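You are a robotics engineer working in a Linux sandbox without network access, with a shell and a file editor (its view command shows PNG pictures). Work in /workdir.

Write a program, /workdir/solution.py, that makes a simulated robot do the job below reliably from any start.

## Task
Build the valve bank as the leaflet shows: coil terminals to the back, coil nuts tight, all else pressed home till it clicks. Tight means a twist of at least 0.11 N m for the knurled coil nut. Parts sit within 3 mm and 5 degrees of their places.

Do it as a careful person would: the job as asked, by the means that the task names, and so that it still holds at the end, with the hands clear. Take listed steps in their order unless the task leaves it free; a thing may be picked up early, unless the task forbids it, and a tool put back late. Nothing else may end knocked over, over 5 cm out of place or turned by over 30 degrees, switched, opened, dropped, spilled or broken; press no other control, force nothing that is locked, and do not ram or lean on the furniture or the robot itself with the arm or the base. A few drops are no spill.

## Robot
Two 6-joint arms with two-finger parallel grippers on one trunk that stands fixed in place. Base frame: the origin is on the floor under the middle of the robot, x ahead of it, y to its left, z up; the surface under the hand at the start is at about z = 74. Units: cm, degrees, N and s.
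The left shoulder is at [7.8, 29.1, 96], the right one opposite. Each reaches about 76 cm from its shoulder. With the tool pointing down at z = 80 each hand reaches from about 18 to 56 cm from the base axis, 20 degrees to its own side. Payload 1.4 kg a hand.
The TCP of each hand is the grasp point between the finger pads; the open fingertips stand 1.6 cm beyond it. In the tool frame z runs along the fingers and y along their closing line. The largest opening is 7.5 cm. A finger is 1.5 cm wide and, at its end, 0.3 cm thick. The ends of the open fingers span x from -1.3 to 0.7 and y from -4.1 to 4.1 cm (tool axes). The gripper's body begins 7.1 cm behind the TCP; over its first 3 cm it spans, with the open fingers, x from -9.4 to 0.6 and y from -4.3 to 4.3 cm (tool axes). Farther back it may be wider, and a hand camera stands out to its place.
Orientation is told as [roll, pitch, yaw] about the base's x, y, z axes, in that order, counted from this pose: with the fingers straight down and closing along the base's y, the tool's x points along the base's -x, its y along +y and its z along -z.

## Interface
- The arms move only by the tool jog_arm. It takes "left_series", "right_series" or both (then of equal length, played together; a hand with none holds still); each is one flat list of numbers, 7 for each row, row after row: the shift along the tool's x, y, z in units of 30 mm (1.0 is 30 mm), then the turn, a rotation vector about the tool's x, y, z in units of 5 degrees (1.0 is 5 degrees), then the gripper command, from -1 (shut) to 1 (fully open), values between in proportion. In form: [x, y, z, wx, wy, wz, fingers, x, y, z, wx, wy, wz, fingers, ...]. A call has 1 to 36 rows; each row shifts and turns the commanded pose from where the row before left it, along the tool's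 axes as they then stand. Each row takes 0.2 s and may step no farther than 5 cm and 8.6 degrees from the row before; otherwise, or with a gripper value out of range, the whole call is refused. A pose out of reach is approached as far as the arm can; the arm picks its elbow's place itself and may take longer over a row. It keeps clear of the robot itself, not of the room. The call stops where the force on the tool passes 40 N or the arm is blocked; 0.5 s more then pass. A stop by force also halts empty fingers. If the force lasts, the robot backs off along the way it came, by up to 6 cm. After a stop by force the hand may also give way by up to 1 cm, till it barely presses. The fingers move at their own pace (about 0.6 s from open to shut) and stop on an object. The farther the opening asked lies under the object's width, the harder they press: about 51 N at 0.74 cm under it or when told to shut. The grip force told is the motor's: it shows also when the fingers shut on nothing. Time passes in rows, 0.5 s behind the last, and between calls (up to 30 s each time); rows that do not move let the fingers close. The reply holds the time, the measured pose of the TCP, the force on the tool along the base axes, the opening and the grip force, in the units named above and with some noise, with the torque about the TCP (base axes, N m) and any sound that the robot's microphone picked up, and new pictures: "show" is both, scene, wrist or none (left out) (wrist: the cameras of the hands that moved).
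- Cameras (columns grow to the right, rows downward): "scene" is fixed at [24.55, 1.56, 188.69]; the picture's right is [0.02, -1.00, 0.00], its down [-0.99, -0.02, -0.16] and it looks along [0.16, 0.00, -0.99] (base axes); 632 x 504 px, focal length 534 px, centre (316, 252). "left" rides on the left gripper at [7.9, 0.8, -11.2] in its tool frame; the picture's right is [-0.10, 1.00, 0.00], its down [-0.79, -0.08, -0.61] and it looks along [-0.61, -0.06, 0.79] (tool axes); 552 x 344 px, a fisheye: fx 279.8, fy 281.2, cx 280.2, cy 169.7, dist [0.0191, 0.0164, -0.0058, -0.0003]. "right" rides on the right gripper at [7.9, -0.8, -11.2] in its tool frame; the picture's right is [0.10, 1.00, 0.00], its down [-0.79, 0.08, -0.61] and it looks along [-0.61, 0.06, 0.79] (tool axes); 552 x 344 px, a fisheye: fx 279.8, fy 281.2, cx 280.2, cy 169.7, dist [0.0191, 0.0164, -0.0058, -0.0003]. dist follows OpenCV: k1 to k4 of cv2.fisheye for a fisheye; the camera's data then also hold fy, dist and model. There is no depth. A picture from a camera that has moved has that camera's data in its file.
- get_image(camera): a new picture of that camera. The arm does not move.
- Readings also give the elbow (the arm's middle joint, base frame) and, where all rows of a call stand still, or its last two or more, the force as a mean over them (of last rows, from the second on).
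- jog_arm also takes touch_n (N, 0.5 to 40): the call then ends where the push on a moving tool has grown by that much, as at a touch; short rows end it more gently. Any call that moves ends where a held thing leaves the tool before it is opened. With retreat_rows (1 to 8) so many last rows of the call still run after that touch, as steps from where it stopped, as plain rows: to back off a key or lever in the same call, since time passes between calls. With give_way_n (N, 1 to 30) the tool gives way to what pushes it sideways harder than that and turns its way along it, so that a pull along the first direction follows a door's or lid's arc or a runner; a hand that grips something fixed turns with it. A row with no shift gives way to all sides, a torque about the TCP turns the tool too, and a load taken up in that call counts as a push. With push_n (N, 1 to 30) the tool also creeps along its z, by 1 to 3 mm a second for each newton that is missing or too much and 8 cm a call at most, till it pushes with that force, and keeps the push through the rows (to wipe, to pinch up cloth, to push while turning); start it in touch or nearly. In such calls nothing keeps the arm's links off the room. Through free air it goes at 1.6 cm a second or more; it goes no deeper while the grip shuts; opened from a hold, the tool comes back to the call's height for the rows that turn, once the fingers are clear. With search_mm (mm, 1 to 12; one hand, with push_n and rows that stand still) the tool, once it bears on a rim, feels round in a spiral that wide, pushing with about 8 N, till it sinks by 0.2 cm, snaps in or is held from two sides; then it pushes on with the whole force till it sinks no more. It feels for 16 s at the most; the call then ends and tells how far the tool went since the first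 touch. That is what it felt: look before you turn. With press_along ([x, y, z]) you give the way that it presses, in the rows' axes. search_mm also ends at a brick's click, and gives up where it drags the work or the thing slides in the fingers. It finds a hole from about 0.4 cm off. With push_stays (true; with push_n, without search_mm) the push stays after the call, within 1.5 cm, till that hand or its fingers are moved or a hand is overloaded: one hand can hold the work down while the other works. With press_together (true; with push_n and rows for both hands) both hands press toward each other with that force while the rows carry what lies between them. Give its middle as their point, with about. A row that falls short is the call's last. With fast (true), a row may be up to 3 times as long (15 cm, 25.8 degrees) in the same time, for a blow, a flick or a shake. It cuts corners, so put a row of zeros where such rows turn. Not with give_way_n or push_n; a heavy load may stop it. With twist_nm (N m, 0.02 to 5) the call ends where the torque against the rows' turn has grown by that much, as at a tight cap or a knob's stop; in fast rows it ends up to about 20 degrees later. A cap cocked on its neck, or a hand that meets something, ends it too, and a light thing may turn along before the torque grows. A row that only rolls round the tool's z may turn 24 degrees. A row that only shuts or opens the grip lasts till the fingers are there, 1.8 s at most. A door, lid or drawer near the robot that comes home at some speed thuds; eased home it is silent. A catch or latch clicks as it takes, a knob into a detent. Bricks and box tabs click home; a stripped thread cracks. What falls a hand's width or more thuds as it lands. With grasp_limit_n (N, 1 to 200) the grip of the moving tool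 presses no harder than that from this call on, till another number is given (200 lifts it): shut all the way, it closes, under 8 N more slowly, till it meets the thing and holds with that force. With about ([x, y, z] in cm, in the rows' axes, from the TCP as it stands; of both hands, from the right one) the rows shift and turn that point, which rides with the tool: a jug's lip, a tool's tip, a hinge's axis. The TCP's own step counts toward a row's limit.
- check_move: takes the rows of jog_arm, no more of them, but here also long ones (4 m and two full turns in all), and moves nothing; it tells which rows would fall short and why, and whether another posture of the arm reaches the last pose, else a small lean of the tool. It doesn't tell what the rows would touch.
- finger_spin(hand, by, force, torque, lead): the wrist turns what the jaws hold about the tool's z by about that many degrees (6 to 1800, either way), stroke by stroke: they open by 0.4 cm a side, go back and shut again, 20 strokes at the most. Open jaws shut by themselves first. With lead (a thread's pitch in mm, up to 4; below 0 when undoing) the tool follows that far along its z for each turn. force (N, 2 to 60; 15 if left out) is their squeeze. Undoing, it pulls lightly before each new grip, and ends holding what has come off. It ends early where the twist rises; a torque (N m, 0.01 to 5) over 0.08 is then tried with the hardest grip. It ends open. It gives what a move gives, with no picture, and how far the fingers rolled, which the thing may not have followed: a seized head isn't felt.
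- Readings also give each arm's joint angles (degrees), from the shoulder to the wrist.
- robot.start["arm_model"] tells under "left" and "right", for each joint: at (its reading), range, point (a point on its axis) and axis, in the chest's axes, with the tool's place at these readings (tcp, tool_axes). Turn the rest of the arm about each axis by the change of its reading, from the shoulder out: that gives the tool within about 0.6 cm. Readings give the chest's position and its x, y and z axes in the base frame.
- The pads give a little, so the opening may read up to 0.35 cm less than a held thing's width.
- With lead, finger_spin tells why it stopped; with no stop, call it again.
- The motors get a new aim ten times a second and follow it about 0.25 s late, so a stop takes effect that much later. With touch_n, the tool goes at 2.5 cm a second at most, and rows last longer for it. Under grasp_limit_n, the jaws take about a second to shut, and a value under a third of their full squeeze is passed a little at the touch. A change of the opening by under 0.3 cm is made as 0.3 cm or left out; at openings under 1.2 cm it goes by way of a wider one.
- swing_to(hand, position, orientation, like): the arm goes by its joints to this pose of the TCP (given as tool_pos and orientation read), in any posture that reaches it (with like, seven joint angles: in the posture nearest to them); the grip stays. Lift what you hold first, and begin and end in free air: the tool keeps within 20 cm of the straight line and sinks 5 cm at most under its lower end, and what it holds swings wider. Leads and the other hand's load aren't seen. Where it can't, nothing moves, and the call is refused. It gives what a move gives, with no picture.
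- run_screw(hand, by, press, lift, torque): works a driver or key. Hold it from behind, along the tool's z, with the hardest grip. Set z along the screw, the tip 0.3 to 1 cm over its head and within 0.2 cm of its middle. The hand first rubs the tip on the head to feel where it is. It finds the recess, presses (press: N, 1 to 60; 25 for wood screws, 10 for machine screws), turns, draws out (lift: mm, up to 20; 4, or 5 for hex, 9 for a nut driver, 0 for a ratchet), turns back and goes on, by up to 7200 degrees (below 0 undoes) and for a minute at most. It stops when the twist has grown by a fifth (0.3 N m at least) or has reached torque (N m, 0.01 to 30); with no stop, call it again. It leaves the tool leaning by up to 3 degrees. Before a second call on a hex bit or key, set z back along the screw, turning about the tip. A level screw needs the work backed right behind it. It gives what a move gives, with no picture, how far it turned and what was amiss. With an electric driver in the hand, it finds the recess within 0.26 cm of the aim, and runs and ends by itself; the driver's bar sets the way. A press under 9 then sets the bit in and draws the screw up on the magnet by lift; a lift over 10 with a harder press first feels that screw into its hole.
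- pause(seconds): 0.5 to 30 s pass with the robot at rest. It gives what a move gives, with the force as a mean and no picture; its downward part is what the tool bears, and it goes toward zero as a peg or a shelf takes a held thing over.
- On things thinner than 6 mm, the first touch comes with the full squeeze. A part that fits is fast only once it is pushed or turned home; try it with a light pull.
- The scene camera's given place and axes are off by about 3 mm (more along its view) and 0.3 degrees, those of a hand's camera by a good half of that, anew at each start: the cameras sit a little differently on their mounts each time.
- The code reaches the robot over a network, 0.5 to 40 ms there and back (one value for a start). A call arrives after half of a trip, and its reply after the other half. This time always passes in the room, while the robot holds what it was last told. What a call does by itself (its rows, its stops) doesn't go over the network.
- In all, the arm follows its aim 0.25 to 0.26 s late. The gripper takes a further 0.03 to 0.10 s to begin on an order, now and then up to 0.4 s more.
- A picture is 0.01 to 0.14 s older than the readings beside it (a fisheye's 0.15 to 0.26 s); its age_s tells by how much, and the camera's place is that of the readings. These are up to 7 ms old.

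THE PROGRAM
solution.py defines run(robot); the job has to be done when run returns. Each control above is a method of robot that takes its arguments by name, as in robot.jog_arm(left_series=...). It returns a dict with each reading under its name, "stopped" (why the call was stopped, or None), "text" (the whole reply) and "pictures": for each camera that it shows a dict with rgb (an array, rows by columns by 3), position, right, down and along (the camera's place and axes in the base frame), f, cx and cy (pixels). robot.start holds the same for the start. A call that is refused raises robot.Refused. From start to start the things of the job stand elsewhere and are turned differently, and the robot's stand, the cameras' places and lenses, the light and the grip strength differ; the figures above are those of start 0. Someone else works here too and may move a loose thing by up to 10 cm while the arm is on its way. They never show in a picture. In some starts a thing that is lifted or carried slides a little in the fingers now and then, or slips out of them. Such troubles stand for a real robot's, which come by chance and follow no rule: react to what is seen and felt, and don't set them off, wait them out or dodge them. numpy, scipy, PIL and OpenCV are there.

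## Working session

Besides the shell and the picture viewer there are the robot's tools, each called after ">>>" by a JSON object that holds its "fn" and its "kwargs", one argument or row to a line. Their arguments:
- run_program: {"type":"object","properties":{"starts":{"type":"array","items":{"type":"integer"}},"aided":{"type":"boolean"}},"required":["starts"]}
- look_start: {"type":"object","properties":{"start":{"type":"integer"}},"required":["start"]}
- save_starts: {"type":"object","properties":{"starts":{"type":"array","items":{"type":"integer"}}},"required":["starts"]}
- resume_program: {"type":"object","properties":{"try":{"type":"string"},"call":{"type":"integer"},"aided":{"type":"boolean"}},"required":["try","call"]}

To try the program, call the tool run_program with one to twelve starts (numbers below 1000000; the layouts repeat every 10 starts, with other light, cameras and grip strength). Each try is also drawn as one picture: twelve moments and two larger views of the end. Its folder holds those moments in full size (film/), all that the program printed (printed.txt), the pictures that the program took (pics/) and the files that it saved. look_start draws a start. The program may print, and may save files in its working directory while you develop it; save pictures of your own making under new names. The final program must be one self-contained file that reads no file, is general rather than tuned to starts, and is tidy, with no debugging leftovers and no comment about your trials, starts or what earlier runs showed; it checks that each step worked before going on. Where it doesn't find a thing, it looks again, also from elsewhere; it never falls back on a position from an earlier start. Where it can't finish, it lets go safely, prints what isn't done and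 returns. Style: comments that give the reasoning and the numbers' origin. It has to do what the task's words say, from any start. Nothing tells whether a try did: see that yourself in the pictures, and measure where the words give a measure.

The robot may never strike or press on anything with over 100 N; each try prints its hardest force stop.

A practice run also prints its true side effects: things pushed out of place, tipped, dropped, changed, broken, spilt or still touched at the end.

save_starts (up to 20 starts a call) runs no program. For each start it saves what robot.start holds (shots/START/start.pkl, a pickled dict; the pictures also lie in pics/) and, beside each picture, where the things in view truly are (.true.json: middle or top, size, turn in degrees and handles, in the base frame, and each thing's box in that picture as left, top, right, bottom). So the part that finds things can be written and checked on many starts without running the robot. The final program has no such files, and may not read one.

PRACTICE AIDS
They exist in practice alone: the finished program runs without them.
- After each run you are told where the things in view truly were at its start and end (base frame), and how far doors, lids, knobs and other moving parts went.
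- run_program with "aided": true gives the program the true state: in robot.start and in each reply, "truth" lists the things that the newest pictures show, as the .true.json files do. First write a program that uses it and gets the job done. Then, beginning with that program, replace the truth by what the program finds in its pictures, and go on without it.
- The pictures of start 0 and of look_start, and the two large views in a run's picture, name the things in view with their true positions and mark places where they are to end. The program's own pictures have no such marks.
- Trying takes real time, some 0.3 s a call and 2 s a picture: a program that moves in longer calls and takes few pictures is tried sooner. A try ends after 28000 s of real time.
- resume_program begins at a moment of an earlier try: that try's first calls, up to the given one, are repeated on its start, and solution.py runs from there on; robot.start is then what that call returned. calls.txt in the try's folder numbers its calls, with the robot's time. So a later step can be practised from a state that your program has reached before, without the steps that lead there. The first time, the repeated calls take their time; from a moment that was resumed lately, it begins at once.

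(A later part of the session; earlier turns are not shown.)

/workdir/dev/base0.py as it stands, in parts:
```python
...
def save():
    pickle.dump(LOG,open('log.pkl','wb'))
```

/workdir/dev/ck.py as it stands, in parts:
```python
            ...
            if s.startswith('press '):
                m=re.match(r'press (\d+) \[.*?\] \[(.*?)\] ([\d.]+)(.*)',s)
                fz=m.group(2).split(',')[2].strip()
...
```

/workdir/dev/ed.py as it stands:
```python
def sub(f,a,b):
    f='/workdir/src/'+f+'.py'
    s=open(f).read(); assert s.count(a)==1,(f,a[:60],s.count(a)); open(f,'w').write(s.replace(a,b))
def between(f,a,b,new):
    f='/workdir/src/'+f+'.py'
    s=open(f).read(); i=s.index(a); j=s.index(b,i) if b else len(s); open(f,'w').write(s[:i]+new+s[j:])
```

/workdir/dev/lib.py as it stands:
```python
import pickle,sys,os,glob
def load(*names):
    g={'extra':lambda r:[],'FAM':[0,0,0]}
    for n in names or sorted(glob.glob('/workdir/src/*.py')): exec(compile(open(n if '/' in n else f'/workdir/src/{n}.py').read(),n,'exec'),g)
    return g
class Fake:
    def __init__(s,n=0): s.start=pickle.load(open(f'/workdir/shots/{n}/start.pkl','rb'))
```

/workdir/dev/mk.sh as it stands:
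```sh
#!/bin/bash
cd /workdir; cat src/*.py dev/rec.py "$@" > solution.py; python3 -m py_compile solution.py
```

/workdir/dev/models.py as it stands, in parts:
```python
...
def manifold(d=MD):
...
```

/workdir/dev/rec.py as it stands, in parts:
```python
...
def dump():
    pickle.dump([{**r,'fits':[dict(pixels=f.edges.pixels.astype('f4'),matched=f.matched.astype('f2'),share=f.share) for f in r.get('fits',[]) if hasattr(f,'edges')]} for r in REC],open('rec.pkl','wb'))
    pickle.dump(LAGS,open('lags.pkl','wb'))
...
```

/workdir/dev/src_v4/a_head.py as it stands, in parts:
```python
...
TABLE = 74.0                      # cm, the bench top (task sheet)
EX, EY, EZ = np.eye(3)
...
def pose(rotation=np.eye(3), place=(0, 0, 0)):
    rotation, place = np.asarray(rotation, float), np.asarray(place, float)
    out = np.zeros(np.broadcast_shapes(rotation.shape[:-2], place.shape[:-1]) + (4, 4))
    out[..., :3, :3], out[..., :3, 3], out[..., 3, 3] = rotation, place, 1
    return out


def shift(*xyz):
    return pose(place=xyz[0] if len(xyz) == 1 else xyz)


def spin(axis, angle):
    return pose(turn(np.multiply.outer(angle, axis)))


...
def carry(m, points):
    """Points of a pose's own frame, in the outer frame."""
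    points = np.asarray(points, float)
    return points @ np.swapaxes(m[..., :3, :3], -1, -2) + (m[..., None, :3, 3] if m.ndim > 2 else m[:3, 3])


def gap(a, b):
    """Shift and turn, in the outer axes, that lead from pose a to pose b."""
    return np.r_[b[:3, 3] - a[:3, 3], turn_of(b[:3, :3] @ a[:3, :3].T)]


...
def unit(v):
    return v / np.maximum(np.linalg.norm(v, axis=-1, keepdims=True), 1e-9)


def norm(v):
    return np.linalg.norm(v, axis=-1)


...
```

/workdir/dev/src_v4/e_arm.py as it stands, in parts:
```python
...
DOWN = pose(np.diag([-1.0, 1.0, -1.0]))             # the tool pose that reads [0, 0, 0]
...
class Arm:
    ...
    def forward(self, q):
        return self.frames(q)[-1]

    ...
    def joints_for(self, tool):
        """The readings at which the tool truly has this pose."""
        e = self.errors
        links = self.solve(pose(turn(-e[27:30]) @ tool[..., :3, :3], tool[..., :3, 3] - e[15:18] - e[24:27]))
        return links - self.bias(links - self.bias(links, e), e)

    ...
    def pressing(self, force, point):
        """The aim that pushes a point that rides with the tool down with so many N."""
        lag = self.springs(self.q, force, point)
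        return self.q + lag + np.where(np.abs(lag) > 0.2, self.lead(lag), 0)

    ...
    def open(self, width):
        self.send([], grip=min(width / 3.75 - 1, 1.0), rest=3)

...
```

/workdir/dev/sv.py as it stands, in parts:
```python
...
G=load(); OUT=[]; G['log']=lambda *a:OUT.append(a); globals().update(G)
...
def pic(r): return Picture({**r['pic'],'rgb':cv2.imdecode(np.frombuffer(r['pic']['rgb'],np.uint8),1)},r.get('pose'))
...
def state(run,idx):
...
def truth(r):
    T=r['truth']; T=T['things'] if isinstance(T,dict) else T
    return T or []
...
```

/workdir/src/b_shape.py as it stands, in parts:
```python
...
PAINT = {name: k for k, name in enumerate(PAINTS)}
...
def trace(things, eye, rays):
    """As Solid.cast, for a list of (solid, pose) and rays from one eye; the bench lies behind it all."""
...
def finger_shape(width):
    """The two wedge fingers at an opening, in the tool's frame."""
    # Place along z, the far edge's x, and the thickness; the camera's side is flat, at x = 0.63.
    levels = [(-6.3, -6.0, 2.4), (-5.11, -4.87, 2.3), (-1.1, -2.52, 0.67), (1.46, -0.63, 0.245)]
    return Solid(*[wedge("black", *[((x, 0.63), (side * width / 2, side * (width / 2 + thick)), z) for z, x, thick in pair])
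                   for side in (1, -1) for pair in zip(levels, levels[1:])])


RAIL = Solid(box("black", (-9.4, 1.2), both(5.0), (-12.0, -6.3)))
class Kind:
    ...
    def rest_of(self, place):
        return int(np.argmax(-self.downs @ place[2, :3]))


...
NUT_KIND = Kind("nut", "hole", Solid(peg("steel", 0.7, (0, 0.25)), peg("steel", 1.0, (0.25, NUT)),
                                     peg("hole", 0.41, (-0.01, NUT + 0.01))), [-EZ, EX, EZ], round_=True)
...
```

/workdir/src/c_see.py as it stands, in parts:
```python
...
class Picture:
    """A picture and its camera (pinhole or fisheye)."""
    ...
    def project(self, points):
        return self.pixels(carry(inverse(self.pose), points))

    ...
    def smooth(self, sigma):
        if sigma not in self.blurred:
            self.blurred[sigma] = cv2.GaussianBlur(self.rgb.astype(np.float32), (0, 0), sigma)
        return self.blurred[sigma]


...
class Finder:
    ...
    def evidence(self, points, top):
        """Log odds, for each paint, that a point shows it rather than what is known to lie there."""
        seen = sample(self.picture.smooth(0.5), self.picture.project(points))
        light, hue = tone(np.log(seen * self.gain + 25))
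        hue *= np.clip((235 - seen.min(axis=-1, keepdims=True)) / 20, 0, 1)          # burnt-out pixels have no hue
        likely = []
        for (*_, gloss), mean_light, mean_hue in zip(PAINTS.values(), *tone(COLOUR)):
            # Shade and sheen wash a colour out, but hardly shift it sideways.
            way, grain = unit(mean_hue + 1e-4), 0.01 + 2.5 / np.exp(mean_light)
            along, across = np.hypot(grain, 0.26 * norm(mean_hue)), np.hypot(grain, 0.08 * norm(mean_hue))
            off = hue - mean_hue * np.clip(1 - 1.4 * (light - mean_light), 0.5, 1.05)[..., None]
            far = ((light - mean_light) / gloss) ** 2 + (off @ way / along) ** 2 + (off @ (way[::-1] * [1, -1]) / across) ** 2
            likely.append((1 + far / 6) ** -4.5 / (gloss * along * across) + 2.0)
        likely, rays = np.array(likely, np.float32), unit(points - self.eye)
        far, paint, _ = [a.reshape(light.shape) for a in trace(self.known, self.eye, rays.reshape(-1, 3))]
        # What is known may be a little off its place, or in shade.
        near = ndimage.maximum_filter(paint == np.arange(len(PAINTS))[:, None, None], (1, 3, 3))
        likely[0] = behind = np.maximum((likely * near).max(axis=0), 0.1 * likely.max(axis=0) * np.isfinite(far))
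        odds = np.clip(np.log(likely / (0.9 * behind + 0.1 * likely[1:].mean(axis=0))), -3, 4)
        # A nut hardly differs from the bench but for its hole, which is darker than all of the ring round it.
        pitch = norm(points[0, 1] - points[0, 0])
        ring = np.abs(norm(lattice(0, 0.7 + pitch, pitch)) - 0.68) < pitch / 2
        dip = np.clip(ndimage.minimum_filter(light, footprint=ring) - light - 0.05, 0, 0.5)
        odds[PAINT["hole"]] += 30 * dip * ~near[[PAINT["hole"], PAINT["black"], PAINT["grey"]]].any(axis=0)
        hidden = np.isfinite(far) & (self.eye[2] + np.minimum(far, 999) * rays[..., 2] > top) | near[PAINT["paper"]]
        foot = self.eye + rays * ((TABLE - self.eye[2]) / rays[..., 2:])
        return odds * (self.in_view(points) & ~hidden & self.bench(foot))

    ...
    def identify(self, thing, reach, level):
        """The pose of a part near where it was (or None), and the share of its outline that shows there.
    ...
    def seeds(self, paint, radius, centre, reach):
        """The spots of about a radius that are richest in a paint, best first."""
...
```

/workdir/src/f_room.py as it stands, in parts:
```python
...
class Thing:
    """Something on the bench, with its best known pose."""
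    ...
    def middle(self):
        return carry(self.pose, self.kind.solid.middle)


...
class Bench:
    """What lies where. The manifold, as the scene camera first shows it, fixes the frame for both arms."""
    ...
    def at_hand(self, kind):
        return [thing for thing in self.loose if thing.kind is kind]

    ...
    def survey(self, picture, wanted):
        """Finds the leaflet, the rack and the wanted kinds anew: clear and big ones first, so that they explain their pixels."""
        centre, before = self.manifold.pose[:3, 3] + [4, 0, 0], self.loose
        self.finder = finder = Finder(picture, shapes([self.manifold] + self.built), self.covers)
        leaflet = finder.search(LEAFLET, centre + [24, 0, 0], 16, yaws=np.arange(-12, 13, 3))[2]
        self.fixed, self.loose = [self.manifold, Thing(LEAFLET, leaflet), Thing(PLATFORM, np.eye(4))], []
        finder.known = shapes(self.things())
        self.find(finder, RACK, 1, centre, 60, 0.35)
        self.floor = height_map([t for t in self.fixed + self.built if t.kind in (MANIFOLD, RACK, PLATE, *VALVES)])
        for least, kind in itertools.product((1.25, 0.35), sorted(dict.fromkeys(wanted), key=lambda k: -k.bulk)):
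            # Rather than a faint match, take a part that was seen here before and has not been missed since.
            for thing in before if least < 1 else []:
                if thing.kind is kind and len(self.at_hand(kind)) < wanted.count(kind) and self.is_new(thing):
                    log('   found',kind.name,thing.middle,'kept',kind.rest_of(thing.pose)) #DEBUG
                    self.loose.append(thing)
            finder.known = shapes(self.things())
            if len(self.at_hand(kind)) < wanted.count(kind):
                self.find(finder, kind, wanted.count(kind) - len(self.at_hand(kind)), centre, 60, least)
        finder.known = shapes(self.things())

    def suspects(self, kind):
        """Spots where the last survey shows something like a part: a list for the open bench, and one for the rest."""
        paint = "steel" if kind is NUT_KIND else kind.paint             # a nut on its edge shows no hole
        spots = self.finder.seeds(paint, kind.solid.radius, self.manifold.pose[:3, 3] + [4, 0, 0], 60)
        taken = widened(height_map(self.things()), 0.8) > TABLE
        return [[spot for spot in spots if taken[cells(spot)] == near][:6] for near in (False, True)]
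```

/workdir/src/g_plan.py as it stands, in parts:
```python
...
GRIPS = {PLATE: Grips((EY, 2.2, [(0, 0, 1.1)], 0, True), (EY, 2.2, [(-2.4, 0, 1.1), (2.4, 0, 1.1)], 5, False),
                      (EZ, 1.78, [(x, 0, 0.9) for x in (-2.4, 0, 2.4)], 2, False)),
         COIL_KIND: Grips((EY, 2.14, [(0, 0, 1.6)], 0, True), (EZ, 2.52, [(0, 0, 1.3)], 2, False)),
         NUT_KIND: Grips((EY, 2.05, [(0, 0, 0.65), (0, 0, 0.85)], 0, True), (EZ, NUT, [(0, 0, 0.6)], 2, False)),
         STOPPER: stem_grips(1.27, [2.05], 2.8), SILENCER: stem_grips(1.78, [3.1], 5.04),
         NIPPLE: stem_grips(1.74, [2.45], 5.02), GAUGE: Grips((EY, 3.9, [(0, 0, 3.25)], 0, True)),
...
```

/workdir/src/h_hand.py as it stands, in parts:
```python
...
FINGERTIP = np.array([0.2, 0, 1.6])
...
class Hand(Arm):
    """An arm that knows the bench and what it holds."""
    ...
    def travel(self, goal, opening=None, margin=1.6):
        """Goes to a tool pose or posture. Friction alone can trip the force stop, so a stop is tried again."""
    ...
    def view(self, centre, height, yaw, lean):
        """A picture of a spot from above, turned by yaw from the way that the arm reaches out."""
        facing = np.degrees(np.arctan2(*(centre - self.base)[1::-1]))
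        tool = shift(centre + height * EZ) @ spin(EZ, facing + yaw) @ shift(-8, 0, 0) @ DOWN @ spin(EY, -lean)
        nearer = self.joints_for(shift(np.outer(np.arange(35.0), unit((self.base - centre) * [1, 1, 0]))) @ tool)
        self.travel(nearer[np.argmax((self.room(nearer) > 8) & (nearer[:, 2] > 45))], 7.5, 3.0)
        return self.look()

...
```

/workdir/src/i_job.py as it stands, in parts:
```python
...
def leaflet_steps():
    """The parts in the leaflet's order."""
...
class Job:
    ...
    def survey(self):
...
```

```bash
cd /workdir && sed -n '1,/^class Finder/p' src/c_see.py; cat dev/n1.py
```

```text
# ---------------------------------------------------------------- pictures

class Picture:
    """A picture and its camera (pinhole or fisheye)."""

    def __init__(self, data, camera=None):
        self.rgb = data["rgb"]
        axes = Rotation.from_matrix(np.column_stack([data["right"], data["down"], data["along"]]))
        self.pose = pose(axes.as_matrix(), data["position"]) if camera is None else camera
        self.focal = np.array([data["f"], data.get("fy", data["f"])])
        self.centre = np.array([data["cx"], data["cy"]]) - 0.5
        self.bend = np.array(data["dist"]) if data.get("model") == "fisheye" else None
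        self.blurred = {}

    def stretch(self, angle):
        return 1 + angle ** 2 * np.polyval(self.bend[::-1], angle ** 2)

    def pixels(self, points):
        """Pixels of points in the camera's frame."""
        if self.bend is None:
            return points[..., :2] / points[..., 2:] * self.focal + self.centre
        angle = np.arctan2(norm(points[..., :2]), points[..., 2])[..., None]
        return unit(points[..., :2]) * angle * self.stretch(angle) * self.focal + self.centre

    def project(self, points):
        return self.pixels(carry(inverse(self.pose), points))

    def rays(self, pixels):
        """Directions of pixels in the camera's frame."""
        flat = (np.asarray(pixels, float) - self.centre) / self.focal
        if self.bend is None:
            return unit(np.concatenate([flat, np.ones_like(flat[..., :1])], axis=-1))
        angle = radius = norm(flat)[..., None]
        for _ in range(4):
            angle = radius / self.stretch(angle)
        return np.concatenate([unit(flat) * np.sin(angle), np.cos(angle)], axis=-1)

    def on_level(self, pixels, z):
        way = self.rays(pixels) @ self.pose[:3, :3].T
        return self.pose[:3, 3] + way * (z - self.pose[2, 3]) / way[..., 2:]

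    def smooth(self, sigma):
        if sigma not in self.blurred:
            self.blurred[sigma] = cv2.GaussianBlur(self.rgb.astype(np.float32), (0, 0), sigma)
        return self.blurred[sigma]


def sample(image, pixels):
    """Interpolated values of an image at an array of pixels."""
    flat = pixels.reshape(-1, 2).astype(np.float32)
    grid = np.resize(flat, (len(flat) // 512 + 1, 512, 2))
    out = cv2.remap(image, grid[..., 0], grid[..., 1], cv2.INTER_LINEAR, borderMode=cv2.BORDER_REPLICATE)
    return out.reshape((-1,) + image.shape[2:])[:len(flat)].reshape(pixels.shape[:-1] + image.shape[2:])



class Edges:
    """The visible edges of some things in a picture: points, pixels, normals and expected changes of colour."""

    def __init__(self, picture, things, others, spacing):
        eye, points, ways = picture.pose[:3, 3], [], []
        for solid, place in things:
            local = carry(inverse(place), eye)
            p, w = solid.outline(local, spacing * norm(solid.points - local).min() / picture.focal[0])
            points.append(carry(place, p))
            ways.append(w @ place[:3, :3].T)
        points, ways, scene = np.vstack(points), np.vstack(ways), things + others
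        pixels = picture.project(points)
        keep = ((pixels > 4) & (pixels < np.array(picture.rgb.shape[1::-1]) - 5)).all(axis=1)
        keep[keep] = trace(scene, eye, unit(points[keep] - eye))[0] > norm(points[keep] - eye) - 0.06
        points, pixels = points[keep], pixels[keep]
        normals = unit((picture.project(points + 0.01 * ways[keep]) - pixels)[:, ::-1] * [-1, 1])
        (far_a, a, face_a), (far_b, b, face_b), (_, before, _), (_, beyond, _) = [
            trace(scene, eye, picture.rays(pixels + k * normals) @ picture.pose[:3, :3].T) for k in (-1.3, 1.3, -4, 4)]
        change = COLOUR[b] - COLOUR[a]
        # Steel mirrors its surroundings and may look lighter or darker than what lies beside it.
        sure = (norm(change) > 0.45) & (((a != PAINT["steel"]) & (b != PAINT["steel"])) | (norm(change) > 1.7))
        crease = (face_a != face_b) | (np.abs(np.minimum(far_a, 999) - np.minimum(far_b, 999)) > 0.5)
        # An edge right beside something nearer, or a faint one beside a bold one, would be taken for that.
        keep = np.abs(np.minimum(far_a, far_b) - norm(points - eye)) < 0.7
        keep &= sure | (((a != b) | crease) & (before == a) & (beyond == b))
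        self.points, self.pixels, self.normals = points[keep], pixels[keep], normals[keep]
        self.sure, self.change = sure[keep], unit(change[keep])

    def response(self, steps):
        """How well colour steps (edges by places by RGB) match what each edge should show."""
        return np.where(self.sure[:, None], np.einsum("esc,ec->es", steps, self.change), 0.7 * norm(steps))

    def measure(self, picture, reach):
        """Pixels along each normal to the best matching edge within reach, and its strength from 0 to 1."""
        along = np.arange(-reach - 1, reach + 1.01, 0.5)
        lines = self.pixels[:, None] + along[:, None] * self.normals[:, None]
        aside = (self.normals[:, ::-1] * [-1, 1])[:, None]
        values = sum(sample(picture.smooth(0.6), lines + k * aside) for k in (-1, 0, 1)) / 3
        r = self.response((values[:, 4:] - values[:, :-4]) / (values.mean(axis=1, keepdims=True) + 25))
        peaks = (r[:, 1:-1] >= r[:, :-2]) & (r[:, 1:-1] > r[:, 2:])
        merit = peaks * np.sqrt(np.maximum(r[:, 1:-1], 0)) * np.exp(-0.75 * (along[3:-3] / reach) ** 2)
        best, edge = merit.argmax(axis=1) + 1, np.arange(len(r))
        before, top, after = r[edge, best - 1], r[edge, best], r[edge, best + 1]
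        offsets = along[best + 2] + 0.25 * (before - after) / np.minimum(before - 2 * top + after, -1e-6)
        strength = np.clip((top - 0.04) / 0.25, 0, 1) * (merit.max(axis=1) > 0)
        return np.where(strength > 0, offsets, 0), strength

    def vote(self, picture, reach):
        """As measure, but for the shift and turn of the whole outline that matches best."""
        logs = np.log(picture.smooth(1.5) + 25)
        slopes = [cv2.Sobel(logs, -1, 1, 0) / 8, cv2.Sobel(logs, -1, 0, 1) / 8]
        grid = np.arange(-reach, reach + 0.1, 2.0)
        shifts = np.stack(np.meshgrid(grid, grid), axis=-1).reshape(-1, 2)
        swirl = (self.pixels - self.pixels.mean(axis=0))[:, ::-1] * [-1, 1]
        best, turns = (-np.inf, None), int(0.07 * norm(swirl).mean() * min(1, reach / 30) / 3)
        for k in range(-turns, turns + 1):
            moves = shifts + (swirl * 3 * k / norm(swirl).mean())[:, None]
            steps = sum(sample(slopes[a], self.pixels[:, None] + moves) * self.normals[:, a, None, None] for a in (0, 1))
            votes = np.clip(self.response(steps), -0.1, 0.12) * np.where(self.sure, 1, 0.5)[:, None]
            score = votes.mean(axis=0) * (1 - 0.15 * (norm(shifts) / reach) ** 2)
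            if score.max() > best[0]:
                best = score.max(), moves[:, score.argmax()]
        return (best[1] * self.normals).sum(axis=1), np.ones(len(self.pixels))


def spread(*sigmas, axes=np.eye(3)):
    """Covariance of a pose that is known to so many cm and degrees along the given axes."""
    frame = np.kron(np.eye(2), axes[:3, :3])
    return frame @ np.diag(np.square(sigmas)) @ frame.T


class Fit:
    """Moves a rigid group of things about a centre until its edges match a picture.

    doubt is the covariance of that motion; reach is how many pixels off the first guess may be.
    Gives the motion, the weight of what was seen, and the share of the edges that matched.
    """

    def __init__(self, picture, things, others, centre, doubt, reach=10, spacing=4, guess=(0, 0, 0)):
        def motion(s):
            return moved(shift(centre), s) @ shift(-centre)

        step, prior, fine = np.r_[guess, 0.0, 0, 0], np.linalg.inv(doubt), [4, 2.5, 2]
        self.motion, self.weight, self.share, self.count = motion(step), np.zeros((6, 6)), 0.0, 0
        for stage, width in enumerate(([reach, 7] if reach > 20 else [reach] if reach > 4 else []) + fine):
            voting = stage == 0 and reach > 4
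            edges = Edges(picture, [(s, self.motion @ p) for s, p in things], others, spacing * (1 + voting * reach / 30))
            if len(edges.points) < 10:
                return
            offsets, strength = (edges.vote if voting else edges.measure)(picture, width)
            points, goal = carry(inverse(self.motion), edges.points), edges.pixels + offsets[:, None] * edges.normals
            for k in range(5):
                misses = np.array([((picture.project(carry(motion(step + d), points)) - goal) * edges.normals).sum(axis=1)
                                   for d in np.vstack([np.zeros(6), 1e-3 * np.eye(6)])])
                miss, slope = misses[0], (misses[1:] - misses[0]).T / 1e-3
                # Neighbouring points err alike, so each counts as if it were good to 1.5 px only.
                trust = strength / 2.25 / (1 + (miss / (99 if voting else max(0.6, width / 2 * 0.7 ** k))) ** 2) ** 2
                self.weight = slope.T @ (slope * trust[:, None])
                damping = np.diag([4, 4, 4, 1, 1, 1.0]) * voting
                step = step - np.linalg.solve(self.weight + prior + damping, slope.T @ (trust * miss) + prior @ step)
            self.motion = motion(step)
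        self.step, self.edges, self.matched = step, edges, strength * (np.abs(miss) < 1)
        self.share, self.count = self.matched.mean(), len(miss)


def lattice(centre, half, pitch):
    """Level grid of points, rows along x, reaching at least half cm each way."""
    steps = np.arange(-int(half / pitch), int(half / pitch) + 1) * pitch
    return np.stack(np.meshgrid(steps, steps, [0.0], indexing="ij"), axis=-1)[:, :, 0] + centre


def tone(logs):
    """Brightness, and two colour differences that shade hardly changes."""
    return logs.mean(axis=-1), np.stack([logs[..., 0] - logs[..., 1], logs[..., 2] - logs[..., 1]], axis=-1)


class Finder:
from lib import *
import re,time
G=load(); OUT=[]; G['log']=lambda *a:OUT.append(a); globals().update(G)
np.set_printoptions(precision=2,suppress=True,linewidth=200)
FL=shift(0,0,NUT/2)@spin(EX,180)@shift(0,0,-NUT/2)
kind=NUT_KIND
for run in sys.argv[1:]:
  for d in sorted(glob.glob('/workdir/runs/'+run+'*')):
    R=pickle.load(open(d+'/rec.pkl','rb')); L=open(d+'/log.txt').read().split('\n')
    for l in L:
        m=re.match(r'   pick (.*) [LR] \[(.*?)\]',l)
        if m: name,mid=m[1],np.array(m[2].split(),float)
        if l.startswith('    look'): k=int(l.split()[1])
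        if l.startswith('      find nut') and R[k]['tag'].startswith('pick'):
            r=R[k]; P=Picture({**r['pic'],'rgb':cv2.imdecode(np.frombuffer(r['pic']['rgb'],np.uint8),1)},r['pose'])
            F=Finder(P,[(finger_shape(r['width']),r['tool']),(RAIL,r['tool'])],lambda p:(np.abs(p[...,0]-54)<36)&(np.abs(p[...,1]+10)<55))
            s=''
            for j in range(3):
                score,match,place=F.search(kind,mid,2.0,[j],level=TABLE)
                s+=f' | r{j} s{score:.1f} m{match:.2f}'
                for p in (place,place@FL)[:1+(j==1)]:
                    fit=Fit(P,[(kind.solid,p)],F.known,carry(p,kind.solid.middle),spread(0.3,0.3,0.4,1,1,8),7,2.5)
                    s+=f' f{fit.share:.2f}/{fit.count}'+(f'({p[0,2]:.1f},{p[1,2]:.1f})' if j==1 else '')
            T=r['truth']; T=T['things'] if isinstance(T,dict) else T
            tr=[(x['centre'][2],x['tilt']) for x in T or [] if norm(np.array(x['centre'])[:2]-mid[:2])<2]
            print(d[-10:],k,tr,f"el{np.degrees(np.arcsin(unit(P.pose[:3,3]-mid)[2])):.0f}",s)
```

```bash
cd /workdir && PYTHONPATH=dev python3 - <<'E'
from ed import *
sub('c_see','''        hidden = np.isfinite(far) &''','''        # Bare steel mirrors the bench's own colour, but it is patchy where the bench is smooth.
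        even = cv2.medianBlur(np.uint8(np.clip(100 * light - 320, 0, 255)), 2 * int(2 / pitch) + 1) / 100 + 3.2
        patchy = np.clip(ndimage.gaussian_filter(np.abs(light - even), 0.15 / pitch) - PATCH[0], 0, PATCH[1])
        odds[PAINT["steel"]] += PATCH[2] * patchy * ~ndimage.maximum_filter(np.isfinite(far), 2 * int(0.6 / pitch) + 1)
        hidden = np.isfinite(far) &''')
sub('c_see','''class Finder:''','''PATCH=[0.03,0.1,20]
class Finder:''')
E
dev/mk.sh; cat > dev/n3.py <<'E'
# on-edge nuts in wrist pictures
from sv import *
import itertools
np.set_printoptions(precision=2)
cases=[]
for d in sorted(glob.glob('/workdir/runs/02[2-7]*')):
    if not os.path.exists(d+'/rec.pkl'): continue
    R=pickle.load(open(d+'/rec.pkl','rb')); n=0
    off=None
    for i,r in enumerate(R):
        if r['side']=='scene' or not r.get('truth') or r['width']<2.5: continue
        for x in truth(r):
            if 'nut' in x['name'] and x['centre'][2]<75.4:
                P=pic(r); c=np.array(x['centre']); px=P.project(c); dist=norm(P.pose[:3,3]-c)
                if (px>25).all() and (px<[527,320]).all() and dist<32 and np.isinf(trace([(finger_shape(r['width']+-0.5),r['tool']),(RAIL,r['tool'])],P.pose[:3,3],unit(c-P.pose[:3,3])[None])[0][0]):
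                    if x['tilt'] in range(60,120) or np.random.RandomState(i).rand()<0.04: cases.append((d[-10:],i,r,c,x['tilt']))
pickle.dump(cases,open('/workdir/dev/ncases.pkl','wb')); print(len(cases),sum(60<c[4]<120 for c in cases))
E
cd dev; python3 n3.py
```

```text
93 89
```

```bash
cd /workdir/dev && cat > n4.py <<'E'
from sv import *
np.set_printoptions(precision=2)
cases=pickle.load(open('ncases.pkl','rb')); cov=lambda p:(np.abs(p[...,0]-54)<36)&(np.abs(p[...,1]+10)<58)
seen={}
for run,i,r,c,tilt in cases:
    dist=norm(pic(r).pose[:3,3]-c); key=(run,tuple(c.round(0)),round(dist/2),tuple((pic(r).pose[:3,3]/5).round()))
    if key in seen: continue
    seen[key]=1; s=f"{run} {i} t{tilt} d{dist:.0f}"
    for par in eval(sys.argv[1]):
        G['PATCH'][:]=par
        F=Finder(pic(r),[(finger_shape(r['width']),r['tool']),(RAIL,r['tool'])],cov); OUT.clear()
        place,share=F.identify(Thing(NUT_KIND,shift(c[0]-0.3,c[1]+0.4,TABLE)@NUT_KIND.rests[0]),2.5,TABLE)
        s+=' | '+('none          ' if place is None else f"r{NUT_KIND.rest_of(place)} {norm(carry(place,NUT_KIND.solid.middle)[:2]-c[:2]):.1f} sh{share:.2f} m{max(o[3] for o in OUT):.1f}")
        sd=F.seeds('steel',1.2,c+[4,3,0],12); k=[j for j,p in enumerate(sd) if norm(p[:2]-c[:2])<2.5]; s+=f" k{k[:1]}"
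    print(s)
E
python3 n4.py '[(0.03,0.1,0),(0.03,0.1,20),(0.02,0.08,40)]'
```

```text
022_start8 206 t90 d22 | none           k[1] | r1 0.9 sh0.54 m0.7 k[3] | r1 1.1 sh0.51 m1.6 k[2]
022_start8 207 t90 d22 | none           k[8] | none           k[10] | none           k[14]
022_start8 215 t90 d31 | none           k[6] | none           k[11] | r1 1.6 sh0.52 m0.3 k[9]
022_start8 216 t90 d31 | none           k[10] | none           k[10] | r1 2.4 sh0.34 m0.3 k[9]
024_start0 9 t0 d10 | r0 2.5 sh0.00 m1.1 k[4] | r0 2.4 sh0.00 m2.5 k[5] | r0 2.4 sh0.00 m3.4 k[6]
024_start0 139 t90 d19 | r1 0.8 sh0.37 m1.2 k[0] | r1 0.8 sh0.37 m2.6 k[0] | r1 0.8 sh0.37 m3.4 k[0]
024_start0 140 t90 d18 | r1 0.8 sh0.36 m1.1 k[1] | r0 1.1 sh0.33 m2.5 k[0] | r0 1.1 sh0.33 m3.4 k[0]
024_start0 157 t90 d25 | none           k[14] | none           k[20] | r1 0.6 sh0.35 m0.6 k[17]
024_start0 158 t90 d28 | none           k[10] | r1 0.5 sh0.35 m0.4 k[4] | r1 0.5 sh0.35 m1.3 k[3]
024_start0 160 t90 d26 | none           k[11] | none           k[13] | r1 0.5 sh0.47 m0.8 k[12]
024_start0 161 t90 d30 | none           k[8] | r1 0.6 sh0.59 m0.6 k[10] | r1 0.6 sh0.59 m1.4 k[2]
024_start0 163 t90 d26 | r1 0.5 sh0.63 m0.5 k[2] | r1 0.5 sh0.63 m1.7 k[0] | r1 0.5 sh0.63 m2.5 k[0]
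024_start0 166 t90 d26 | none           k[19] | none           k[19] | r1 0.6 sh0.31 m0.9 k[13]
024_start0 169 t90 d27 | r1 0.6 sh0.32 m0.5 k[2] | r1 0.5 sh0.30 m1.4 k[0] | r0 0.7 sh0.23 m2.2 k[0]
024_start0 170 t90 d25 | r1 0.5 sh0.63 m0.6 k[6] | r1 0.5 sh0.63 m1.7 k[0] | r1 0.5 sh0.63 m2.5 k[0]
024_start0 172 t90 d26 | none           k[22] | none           k[20] | r1 0.6 sh0.37 m0.9 k[8]
024_start0 175 t90 d27 | none           k[8] | r1 0.6 sh0.51 m0.7 k[7] | r1 0.6 sh0.51 m1.5 k[1]
024_start0 176 t90 d31 | none           k[15] | none           k[27] | r1 0.6 sh0.51 m0.8 k[18]
024_start0 178 t90 d29 | none           k[4] | r1 0.7 sh0.40 m0.8 k[0] | r0 0.5 sh0.44 m1.4 k[0]
024_start0 179 t90 d30 | r1 0.5 sh0.41 m0.2 k[2] | r1 0.5 sh0.41 m1.3 k[1] | r1 0.5 sh0.62 m1.9 k[0]
024_start0 184 t90 d29 | r0 2.1 sh0.00 m1.6 k[0] | r0 2.1 sh0.00 m3.4 k[0] | r0 2.1 sh0.00 m4.5 k[2]
024_start0 194 t90 d24 | none           k[6] | r1 0.4 sh0.23 m0.3 k[6] | r0 0.7 sh0.32 m1.2 k[3]
024_start0 224 t90 d29 | none           k[3] | r1 0.4 sh0.11 m0.7 k[3] | r0 0.6 sh0.44 m1.3 k[1]
024_start0 225 t90 d29 | none           k[4] | r1 0.4 sh0.10 m0.6 k[5] | r0 0.7 sh0.32 m1.4 k[2]
024_start0 238 t90 d29 | none           k[2] | r1 0.3 sh0.26 m0.9 k[3] | r0 0.6 sh0.46 m1.5 k[1]
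024_start0 248 t90 d29 | r1 0.5 sh0.28 m0.5 k[1] | r0 0.6 sh0.31 m1.3 k[0] | r0 0.6 sh0.31 m2.3 k[0]
024_start0 249 t90 d28 | r1 0.9 sh0.28 m1.0 k[2] | r1 0.8 sh0.56 m1.8 k[0] | r1 0.3 sh0.32 m2.6 k[0]
024_start0 250 t90 d30 | r1 0.6 sh0.35 m1.0 k[0] | r1 0.5 sh0.44 m2.1 k[0] | r0 0.7 sh0.12 m2.9 k[0]
024_start0 251 t90 d26 | r1 0.5 sh0.27 m0.6 k[0] | r0 0.6 sh0.53 m1.5 k[0] | r0 0.6 sh0.53 m2.5 k[0]
024_start0 252 t90 d26 | r1 0.7 sh0.31 m1.0 k[0] | r1 0.6 sh0.45 m2.2 k[0] | r1 0.6 sh0.51 m2.9 k[0]
024_start0 253 t90 d26 | r1 0.8 sh0.46 m0.9 k[1] | r1 0.8 sh0.46 m2.0 k[0] | r1 0.8 sh0.46 m3.0 k[0]
024_start0 265 t90 d29 | none           k[9] | r1 0.6 sh0.32 m0.7 k[5] | r1 0.5 sh0.36 m1.5 k[0]
024_start0 275 t90 d23 | none           k[0] | r0 3.6 sh0.34 m1.2 k[0] | r0 3.6 sh0.34 m2.1 k[0]
024_start0 276 t90 d22 | r0 3.4 sh0.26 m0.5 k[0] | r0 3.4 sh0.26 m2.0 k[0] | r0 3.4 sh0.26 m3.0 k[0]
024_start0 279 t90 d29 | none           k[11] | r1 2.1 sh0.58 m0.6 k[2] | r1 2.1 sh0.58 m1.5 k[2]
024_start0 288 t90 d29 | none           k[11] | r1 0.5 sh0.37 m0.8 k[4] | r1 0.7 sh0.63 m1.3 k[2]
024_start0 293 t90 d31 | r1 1.7 sh0.44 m0.3 k[1] | r1 1.4 sh0.47 m1.4 k[1] | r1 1.3 sh0.54 m2.1 k[1]
024_start0 294 t90 d31 | r1 2.2 sh0.42 m0.8 k[0] | r1 2.3 sh0.43 m1.7 k[0] | r1 2.3 sh0.43 m2.5 k[0]
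024_start0 312 t90 d19 | r1 0.7 sh0.46 m1.1 k[4] | r0 1.4 sh0.47 m2.3 k[1] | r0 1.4 sh0.47 m3.3 k[0]
024_start0 313 t90 d18 | r1 0.6 sh0.45 m0.9 k[5] | r1 2.9 sh0.44 m1.6 k[10] | r0 3.0 sh0.17 m2.2 k[10]
024_start0 330 t90 d20 | r1 2.1 sh0.42 m0.8 k[] | r1 2.1 sh0.42 m1.8 k[] | r1 2.1 sh0.42 m2.8 k[]
024_start0 332 t90 d18 | r1 2.2 sh0.51 m0.6 k[9] | r1 2.2 sh0.54 m1.6 k[6] | r1 2.2 sh0.54 m2.4 k[7]
024_start0 337 t90 d25 | none           k[3] | none           k[3] | r1 0.6 sh0.31 m0.9 k[3]
024_start1 231 t90 d32 | none           k[21] | r1 1.1 sh0.24 m0.7 k[18] | r0 0.6 sh0.34 m1.6 k[9]
024_start1 263 t90 d28 | none           k[] | none           k[] | none           k[26]
024_start1 264 t90 d22 | none           k[22] | none           k[19] | r1 0.7 sh0.36 m1.0 k[14]
024_start1 277 t90 d29 | none           k[] | none           k[] | none           k[42]
026_start9 34 t0 d26 | r0 0.5 sh0.38 m2.6 k[4] | r0 0.5 sh0.38 m3.5 k[0] | r0 0.5 sh0.38 m4.1 k[0]
027_start5 106 t0 d29 | r0 3.4 sh0.00 m1.2 k[13] | r0 3.4 sh0.00 m2.9 k[15] | r0 3.4 sh0.00 m4.0 k[18]
027_start6 106 t0 d17 | r0 0.8 sh0.78 m3.0 k[1] | r0 0.8 sh0.78 m4.8 k[0] | r0 0.8 sh0.78 m5.9 k[0]
027_start8 431 t90 d23 | none           k[1] | r1 0.8 sh0.27 m0.7 k[4] | r1 0.8 sh0.36 m1.3 k[4]
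027_start8 432 t90 d22 | none           k[7] | none           k[6] | r0 1.7 sh0.31 m0.5 k[6]
027_start8 443 t90 d31 | none           k[3] | r1 0.9 sh0.36 m0.2 k[4] | r1 1.1 sh0.49 m1.0 k[4]
027_start8 444 t90 d31 | none           k[1] | r1 0.5 sh0.49 m0.3 k[0] | r1 0.5 sh0.49 m1.2 k[1]
```

```bash
cd /workdir && PYTHONPATH=dev python3 - <<'E'
from ed import *
sub('c_see','PATCH=[0.03,0.1,20]\n','')
sub('c_see',"- PATCH[0], 0, PATCH[1])","- 0.025, 0, 0.1)")
sub('c_see',"PATCH[2] * patchy","25 * patchy")
between('h_hand','''        tool = shift(centre + height * EZ) @ spin(EZ, facing + yaw)''','''        self.travel(nearer[np.argmax''','''        # For a far spot the hand first leans more, up to 35 degrees, and then stays back.
        steps = np.arange(40.0)
        tools = shift(centre + height * EZ) @ spin(EZ, facing + yaw) @ shift(-8, 0, 0) @ DOWN @ spin(EY, -np.minimum(lean + 4 * steps, 35))
        nearer = self.joints_for(shift(np.outer(np.maximum(steps - 6, 0), unit((self.base - centre) * [1, 1, 0]))) @ tools)
''')
E
grep -n "def view" -A10 src/h_hand.py; dev/mk.sh; cd dev; cat > s4.py <<'E'
from sv import *
for a in sys.argv[1:]:
    run,idx=a.split(':'); R,B,steps=state(run,int(idx)); OUT.clear()
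    B.survey(pic(R[int(idx)]),[s.kind for s in steps if not s.thing])
    print(a,[(x['centre'],x['tilt']) for x in truth(R[int(idx)]) if 'nut' in x['name'] and x['centre'][2]<80 and 60<x['tilt']<120],' | '.join(f"{o[2]} {o[3]} r{o[4]}" for o in OUT if 'found' in o[0] and o[1]=='nut'))
    print('    ',*[p[:2] for p in B.suspects(NUT_KIND)[0]])
E
python3 s4.py 027_start8:41 027_start8:208 027_start8:0 027_start4:0 027_start5:0 027_start6:0 024_start0:0 024_start1:0
```

```text
107:    def view(self, centre, height, yaw, lean):
108-        """A picture of a spot from above, turned by yaw from the way that the arm reaches out."""
109-        facing = np.degrees(np.arctan2(*(centre - self.base)[1::-1]))
110-        # For a far spot the hand first leans more, up to 35 degrees, and then stays back.
111-        steps = np.arange(40.0)
112-        tools = shift(centre + height * EZ) @ spin(EZ, facing + yaw) @ shift(-8, 0, 0) @ DOWN @ spin(EY, -np.minimum(lean + 4 * steps, 35))
113-        nearer = self.joints_for(shift(np.outer(np.maximum(steps - 6, 0), unit((self.base - centre) * [1, 1, 0]))) @ tools)
114-        self.travel(nearer[np.argmax((self.room(nearer) > 8) & (nearer[:, 2] > 45))], 7.5, 3.0)
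115-        return self.look()
116-
117-    def calibrate(self):
027_start8:41 [([69.9, -55.3, 75.1], 90)] [ 39.8 -28.5  74.6] 3.84 r0 | [ 39.2 -64.   74.6] 3.26 r0 | [ 38.6 -18.1  74.6] 3.79 r0 | [ 62.7 -55.5  74.6] 1.88 r0
     [ 69.5 -55.3] [ 83.3 -47.5] [42.2 -5.2] [ 58.4 -36.1] [ 60.8 -33.7] [ 42.2 -20.2]
027_start8:208 [([69.9, -55.3, 75.1], 90)] [ 62.7 -55.5  74.6] 1.9 r0
     [ 69.5 -55.3] [ 72.5 -43.9] [ 75.8 -45.1] [ 54.2 -23.2] [ 55.1 -13.3] [ 55.1 -18.4]
027_start8:0 [] [ 70.3 -55.9  74.6] 3.37 r0 | [ 39.7 -28.3  74.6] 3.78 r0 | [ 39.2 -64.   74.6] 3.27 r0 | [ 38.6 -18.1  74.6] 3.74 r0
     [42.2 -5.2] [ 77.  -45.4] [ 60.8 -34. ] [ 79.7 -46.3] [ 87.8 -49. ] [ 83.3 -47.5]
027_start4:0 [] [ 69.8 -46.1  74.6] 4.99 r0 | [ 62.6 -34.4  74.6] 5.21 r0 | [ 39.  -17.1  74.6] 5.16 r0 | [ 40.2 -35.   74.6] 4.74 r0
     [87.3 10.6] [ 42.3 -22.7] [84.9 10.3] [32.4 34.3] [76.5  9.4]
027_start5:0 [] [ 63.7 -36.5  74.6] 4.93 r0 | [ 63.7 -41.6  74.6] 4.76 r0 | [ 57.4 -29.3  74.6] 4.96 r0 | [ 34.8 -31.4  74.6] 4.47 r0
     [ 65.5 -29.6] [ 65.5 -24.8] [33.4 35.5] [ 64.9 -53.9] [ 65.8 -26.6] [ 65.8 -16.1]
027_start6:0 [] [ 38.  -29.6  74.6] 5.18 r0 | [ 34.4 -48.8  74.6] 5.09 r0 | [ 38.  -24.2  74.6] 4.75 r0 | [ 38.3 -14.7  74.6] 4.54 r0
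     [ 81.5 -43.4] [43.4 40. ] [ 86.  -43.7] [39.5 40. ] [42.8 38.2] [47.6 16.3]
024_start0:0 [] [ 59.  -19.2  74.6] 6.07 r0 | [ 42.3 -47.   74.6] 5.14 r0 | [ 36.9 -35.   74.6] 5.22 r0 | [ 26.9 -32.1  74.6] 5.12 r0
     [ 65.9 -31.5] [ 83.  -38.4] [68.3 32.7] [ 79.4 -31.2] [ 78.8 -42.6] [42.2  6.3]
024_start1:0 [] [67.2 -9.1 74.6] 4.75 r0 | [ 36.6 -31.5  74.6] 4.44 r0 | [ 28.5 -10.5  74.6] 4.8 r0 | [41.5 -5.2 74.6] 4.71 r0
     [ 85.8 -32.4] [ 88.5 -33.6] [ 84.3 -31.8] [ 77.7 -29.1] [ 79.8 -30. ] [ 81.9 -30.9]
```

```bash
cd /workdir && PYTHONPATH=dev python3 - <<'E'
from ed import *
sub('c_see','''        patchy = np.clip(ndimage.gaussian_filter(np.abs(light - even), 0.15 / pitch) - 0.025, 0, 0.1)
''','''        patchy = ndimage.gaussian_filter(np.abs(light - even) * (odds[PAINT["steel"]] > -2), 0.15 / pitch)
''')
sub('c_see',"25 * patchy","25 * np.clip(patchy - 0.025, 0, 0.1)")
sub('f_room',"key=lambda k: -k.bulk)","key=lambda k: -k.bulk * (k is not NUT_KIND))")
E
dev/mk.sh; cd dev; python3 s4.py 027_start8:41 027_start8:208;  sed -i "s/G\['PATCH'\]\[:\]=par/pass/" n4.py; python3 n4.py '[0]' | awk '{print $6}' | sort | uniq -c; cat > s5.py <<'E'
# first surveys of all shots against truth
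from sv import *
import json
bad=0
for d in sorted(glob.glob('/workdir/shots/*'),key=lambda p:int(p.split('/')[-1])):
    S=pickle.load(open(d+'/start.pkl','rb')); P=Picture(S['pictures']['scene']); OUT.clear()
    B=Bench(P); steps=leaflet_steps(); B.survey(P,[s.kind for s in steps])
    n=int(d.split('/')[-1]); ref=pickle.load(open(f'/workdir/dev/lay{n%10}.pkl','rb')); off=B.manifold.pose[:3,3]-ref[0][1][:3,3]
    K={k.name:k for k in GRIPS}; miss=[]
    for name,m in ref:
        if name in K:
            t=Thing(K[name],m); e=min([norm((u.middle-off-t.middle)[:2]) for u in B.at_hand(K[name])],default=99)
            if e>1.2: miss.append((name,t.middle[:2].round(),round(e,1)))
    print(n,len(B.loose),miss,'min match',min((o[3],o[1]) for o in OUT if 'found' in o[0] and o[1]!='rack'),flush=True)
E
ls ../shots | wc -l; timeout 560 python3 s5.py
```

```text
027_start8:41 [([69.9, -55.3, 75.1], 90)] [ 39.8 -28.5  74.6] 3.79 r0 | [ 38.8 -18.1  74.6] 3.68 r0 | [ 39.2 -64.2  74.6] 2.7 r0
     [ 69.5 -55.3] [ 83.3 -47.5] [ 58.4 -36.1] [ 60.8 -33.7] [42.2 -5.2] [ 72.5 -43.9]
027_start8:208 [([69.9, -55.3, 75.1], 90)] 
     [ 69.5 -55.3] [ 72.5 -43.9] [ 75.8 -45.1] [ 54.2 -23.2] [ 55.1 -13.3] [ 55.1 -18.4]
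     19 none
     12 r0
     23 r1
20
0 18 [('green valve', array([34., 29.]), 99), ('gauge', array([ 33., -27.]), np.float64(60.5)), ('plate', array([43., 40.]), np.float64(99.0)), ('coil', array([45., 22.]), np.float64(16.5)), ('nut', array([ 27., -32.]), np.float64(10.5))] min match (np.float64(1.36), 'blue valve')
1 19 [('plate', array([67., -3.]), np.float64(68.2)), ('nut', array([42., -5.]), np.float64(14.1)), ('nut', array([ 37., -31.]), np.float64(22.5))] min match (np.float64(2.19), 'silencer')
2 18 [('blue valve', array([42., 28.]), np.float64(2.9)), ('green valve', array([43., 36.]), 99), ('gauge', array([ 56., -28.]), np.float64(70.8)), ('plate', array([52., 46.]), np.float64(14.2)), ('nut', array([ 36., -28.]), np.float64(25.1)), ('nut', array([ 30., -39.]), np.float64(22.9))] min match (np.float64(1.13), 'blue valve')
3 19 [('gauge', array([ 50., -49.]), np.float64(8.0)), ('plate', array([55., 37.]), np.float64(81.5)), ('silencer', array([ 52., -20.]), np.float64(34.4)), ('silencer', array([ 27., -33.]), np.float64(28.5)), ('nut', array([ 36., -21.]), np.float64(24.3)), ('nut', array([ 63., -10.]), np.float64(40.5)), ('nut', array([ 46., -35.]), np.float64(10.1)), ('nut', array([ 69., -34.]), np.float64(28.7))] min match (np.float64(2.0), 'silencer')
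4 19 [('plate', array([62., 12.]), np.float64(79.6)), ('coil', array([45., 43.]), np.float64(20.3)), ('nut', array([ 39., -17.]), np.float64(29.1)), ('nut', array([ 40., -35.]), np.float64(22.4))] min match (np.float64(1.62), 'silencer')
5 19 [('plate', array([33., 11.]), np.float64(65.8)), ('coil', array([44., 27.]), np.float64(9.0)), ('coil', array([60., 34.]), np.float64(12.3)), ('nut', array([ 64., -37.]), np.float64(5.1)), ('nut', array([ 35., -31.]), np.float64(22.8))] min match (np.float64(2.01), 'silencer')
6 19 [('plate', array([61., 30.]), np.float64(69.7)), ('silencer', array([ 62., -32.]), np.float64(21.3)), ('nut', array([ 38., -24.]), np.float64(5.4)), ('nut', array([ 38., -15.]), np.float64(3.3))] min match (np.float64(2.22), 'silencer')
7 19 [('plate', array([ 61., -18.]), np.float64(52.4)), ('coil', array([52., 15.]), np.float64(12.9)), ('nut', array([ 33., -55.]), np.float64(17.2))] min match (np.float64(2.13), 'silencer')
8 19 [('plate', array([68.,  7.]), np.float64(80.4)), ('coil', array([49., 13.]), np.float64(10.1)), ('coil', array([44., 21.]), np.float64(19.3)), ('nut', array([ 40., -28.]), np.float64(38.6)), ('nut', array([ 39., -18.]), np.float64(33.4)), ('nut', array([ 70., -56.]), np.float64(36.0)), ('nut', array([ 39., -64.]), np.float64(4.2))] min match (np.float64(1.99), 'silencer')
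9 19 [('gauge', array([ 37., -58.]), np.float64(13.3)), ('plate', array([72., 26.]), np.float64(100.0)), ('coil', array([60.,  1.]), np.float64(9.2)), ('coil', array([42., 26.]), np.float64(11.7)), ('nut', array([ 35., -33.]), np.float64(27.3)), ('nut', array([ 43., -50.]), np.float64(20.3))] min match (np.float64(1.84), 'silencer')
10 19 [('plate', array([43., 40.]), np.float64(94.5)), ('coil', array([45., 22.]), np.float64(16.5)), ('nut', array([ 37., -35.]), np.float64(20.8)), ('nut', array([ 42., -47.]), np.float64(8.1)), ('nut', array([ 27., -32.]), np.float64(27.6))] min match (np.float64(2.0), 'silencer')
11 19 [('plate', array([67., -3.]), np.float64(62.5)), ('coil', array([51., 37.]), np.float64(9.2)), ('nut', array([67., -9.]), np.float64(25.9))] min match (np.float64(2.63), 'green valve')
12 19 [('gauge', array([ 56., -28.]), np.float64(36.3)), ('plate', array([52., 46.]), np.float64(96.6)), ('coil', array([62., 12.]), np.float64(12.7)), ('nut', array([ 36., -28.]), np.float64(13.3))] min match (np.float64(2.3), 'gauge')
13 18 [('yellow valve', array([33., -9.]), 99), ('gauge', array([ 50., -49.]), np.float64(16.8)), ('plate', array([55., 37.]), np.float64(17.0)), ('coil', array([48., 39.]), np.float64(5.4)), ('coil', array([44., 32.]), np.float64(11.1)), ('silencer', array([ 52., -20.]), np.float64(22.2)), ('nut', array([ 63., -10.]), np.float64(29.8)), ('nut', array([ 46., -35.]), np.float64(17.5)), ('nut', array([ 69., -34.]), np.float64(35.2))] min match (np.float64(2.41), 'green valve')
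14 19 [('plate', array([62., 12.]), np.float64(77.0)), ('nut', array([ 63., -34.]), np.float64(22.7)), ('nut', array([ 70., -46.]), np.float64(31.7)), ('nut', array([ 39., -17.]), np.float64(17.6))] min match (np.float64(1.27), 'silencer')
15 19 [('plate', array([33., 11.]), np.float64(76.9))] min match (np.float64(1.97), 'silencer')Traceback (most recent call last):
  File "/workdir/dev/s5.py", line 7, in <module>
    B=Bench(P); steps=leaflet_steps(); B.survey(P,[s.kind for s in steps])
  File "/workdir/src/f_room.py", line 54, in __init__
    raise Snag("the manifold is not in sight")
Snag: the manifold is not in sight
```

```bash
cd /workdir/dev && cat > s5.py <<'E'
# first surveys of runs against the layouts
from sv import *
for d in sorted(sum([glob.glob('/workdir/runs/'+a+'*/rec.pkl') for a in sys.argv[1:]],[])):
    R=pickle.load(open(d,'rb')); P=pic(R[0]); OUT.clear()
    B=Bench(P); steps=leaflet_steps(); B.survey(P,[s.kind for s in steps])
    n=int(d.split('/')[-2].split('start')[1]); ref=pickle.load(open(f'/workdir/dev/lay{n%10}.pkl','rb')); off=B.manifold.pose[:3,3]-ref[0][1][:3,3]
    K={k.name:k for k in GRIPS}; miss=[]
    for name,m in ref:
        if name in K:
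            t=Thing(K[name],m); e=min([norm((u.middle-off-t.middle)[:2]) for u in B.at_hand(K[name])],default=99)
            if e>1.2: miss.append(f"{name} {t.middle[:2].round()} {e:.1f}")
    m=min((float(o[3]),o[1]) for o in OUT if 'found' in o[0] and o[1]!='rack')
    print(d.split('/')[-2],len(B.loose),miss,'min match',m,flush=True)
E
timeout 560 python3 s5.py 022 024 027
```

```text
022_start2 19 [] min match (1.46, 'plate')
022_start3 18 ['silencer [ 52. -20.] 27.1'] min match (1.24, 'gauge')
022_start7 19 [] min match (2.41, 'silencer')
022_start8 19 [] min match (1.54, 'silencer')
024_start0 19 [] min match (1.97, 'plate')
024_start1 19 [] min match (2.25, 'plate')
024_start8 19 [] min match (1.55, 'silencer')
024_start9 19 [] min match (2.1, 'silencer')
027_start4 19 [] min match (1.64, 'silencer')
027_start5 19 [] min match (1.87, 'silencer')
027_start6 19 [] min match (1.14, 'plate')
027_start8 19 [] min match (1.53, 'silencer')
```

```bash
cd /workdir/dev && cat > b1.py <<'E'
from sv import *
np.set_printoptions(precision=1)
rows=[]
for d in sorted(glob.glob('/workdir/runs/02[247]*/rec.pkl')):
    R=pickle.load(open(d,'rb')); F=Fake(0); H={s:Hand(F,s) for s in ('left','right')}
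    for l in open(d.replace('rec.pkl','log.txt')):
        s=l.strip()
        if s.startswith('look '): r=R[int(s.split()[1])]
        m=re.match(r'press (\d+) ',s)
        if m and 8<=int(m[1])<=24 and 'snap' not in s:
            h=H[r['side']]; h.q=r['q']; h.errors=r['errors']; pt=FINGERTIP if r['tag']=='tap' else r['held'][:3,3]
            aim=h.pressing(int(m[1]),pt); g=gap(h.forward(h.q),h.forward(aim))
            rows.append(np.r_['blocked' in s,int(m[1]),np.abs(aim-h.q),norm(g[:3]),norm(g[3:])])
rows=np.array(rows); np.save('blk.npy',rows)
B=rows[rows[:,0]==1]; N=rows[rows[:,0]==0]
print(len(B),len(N)); print('free max',N[:,1:].max(axis=0),'p99',np.percentile(N[:,1:],99,axis=0))
print(B[np.argsort(B[:,-2])][:,1:])
print('free, largest'); print(N[np.argsort(-N[:,-2])][:8,1:]); print(N[np.argsort(-N[:,-1])][:8,1:])
E
python3 b1.py
```

```text
Traceback (most recent call last):
  File "/workdir/dev/b1.py", line 8, in <module>
    if s.startswith('look '): r=R[int(s.split()[1])]
                                ~^^^^^^^^^^^^^^^^^^^
IndexError: list index out of range
```

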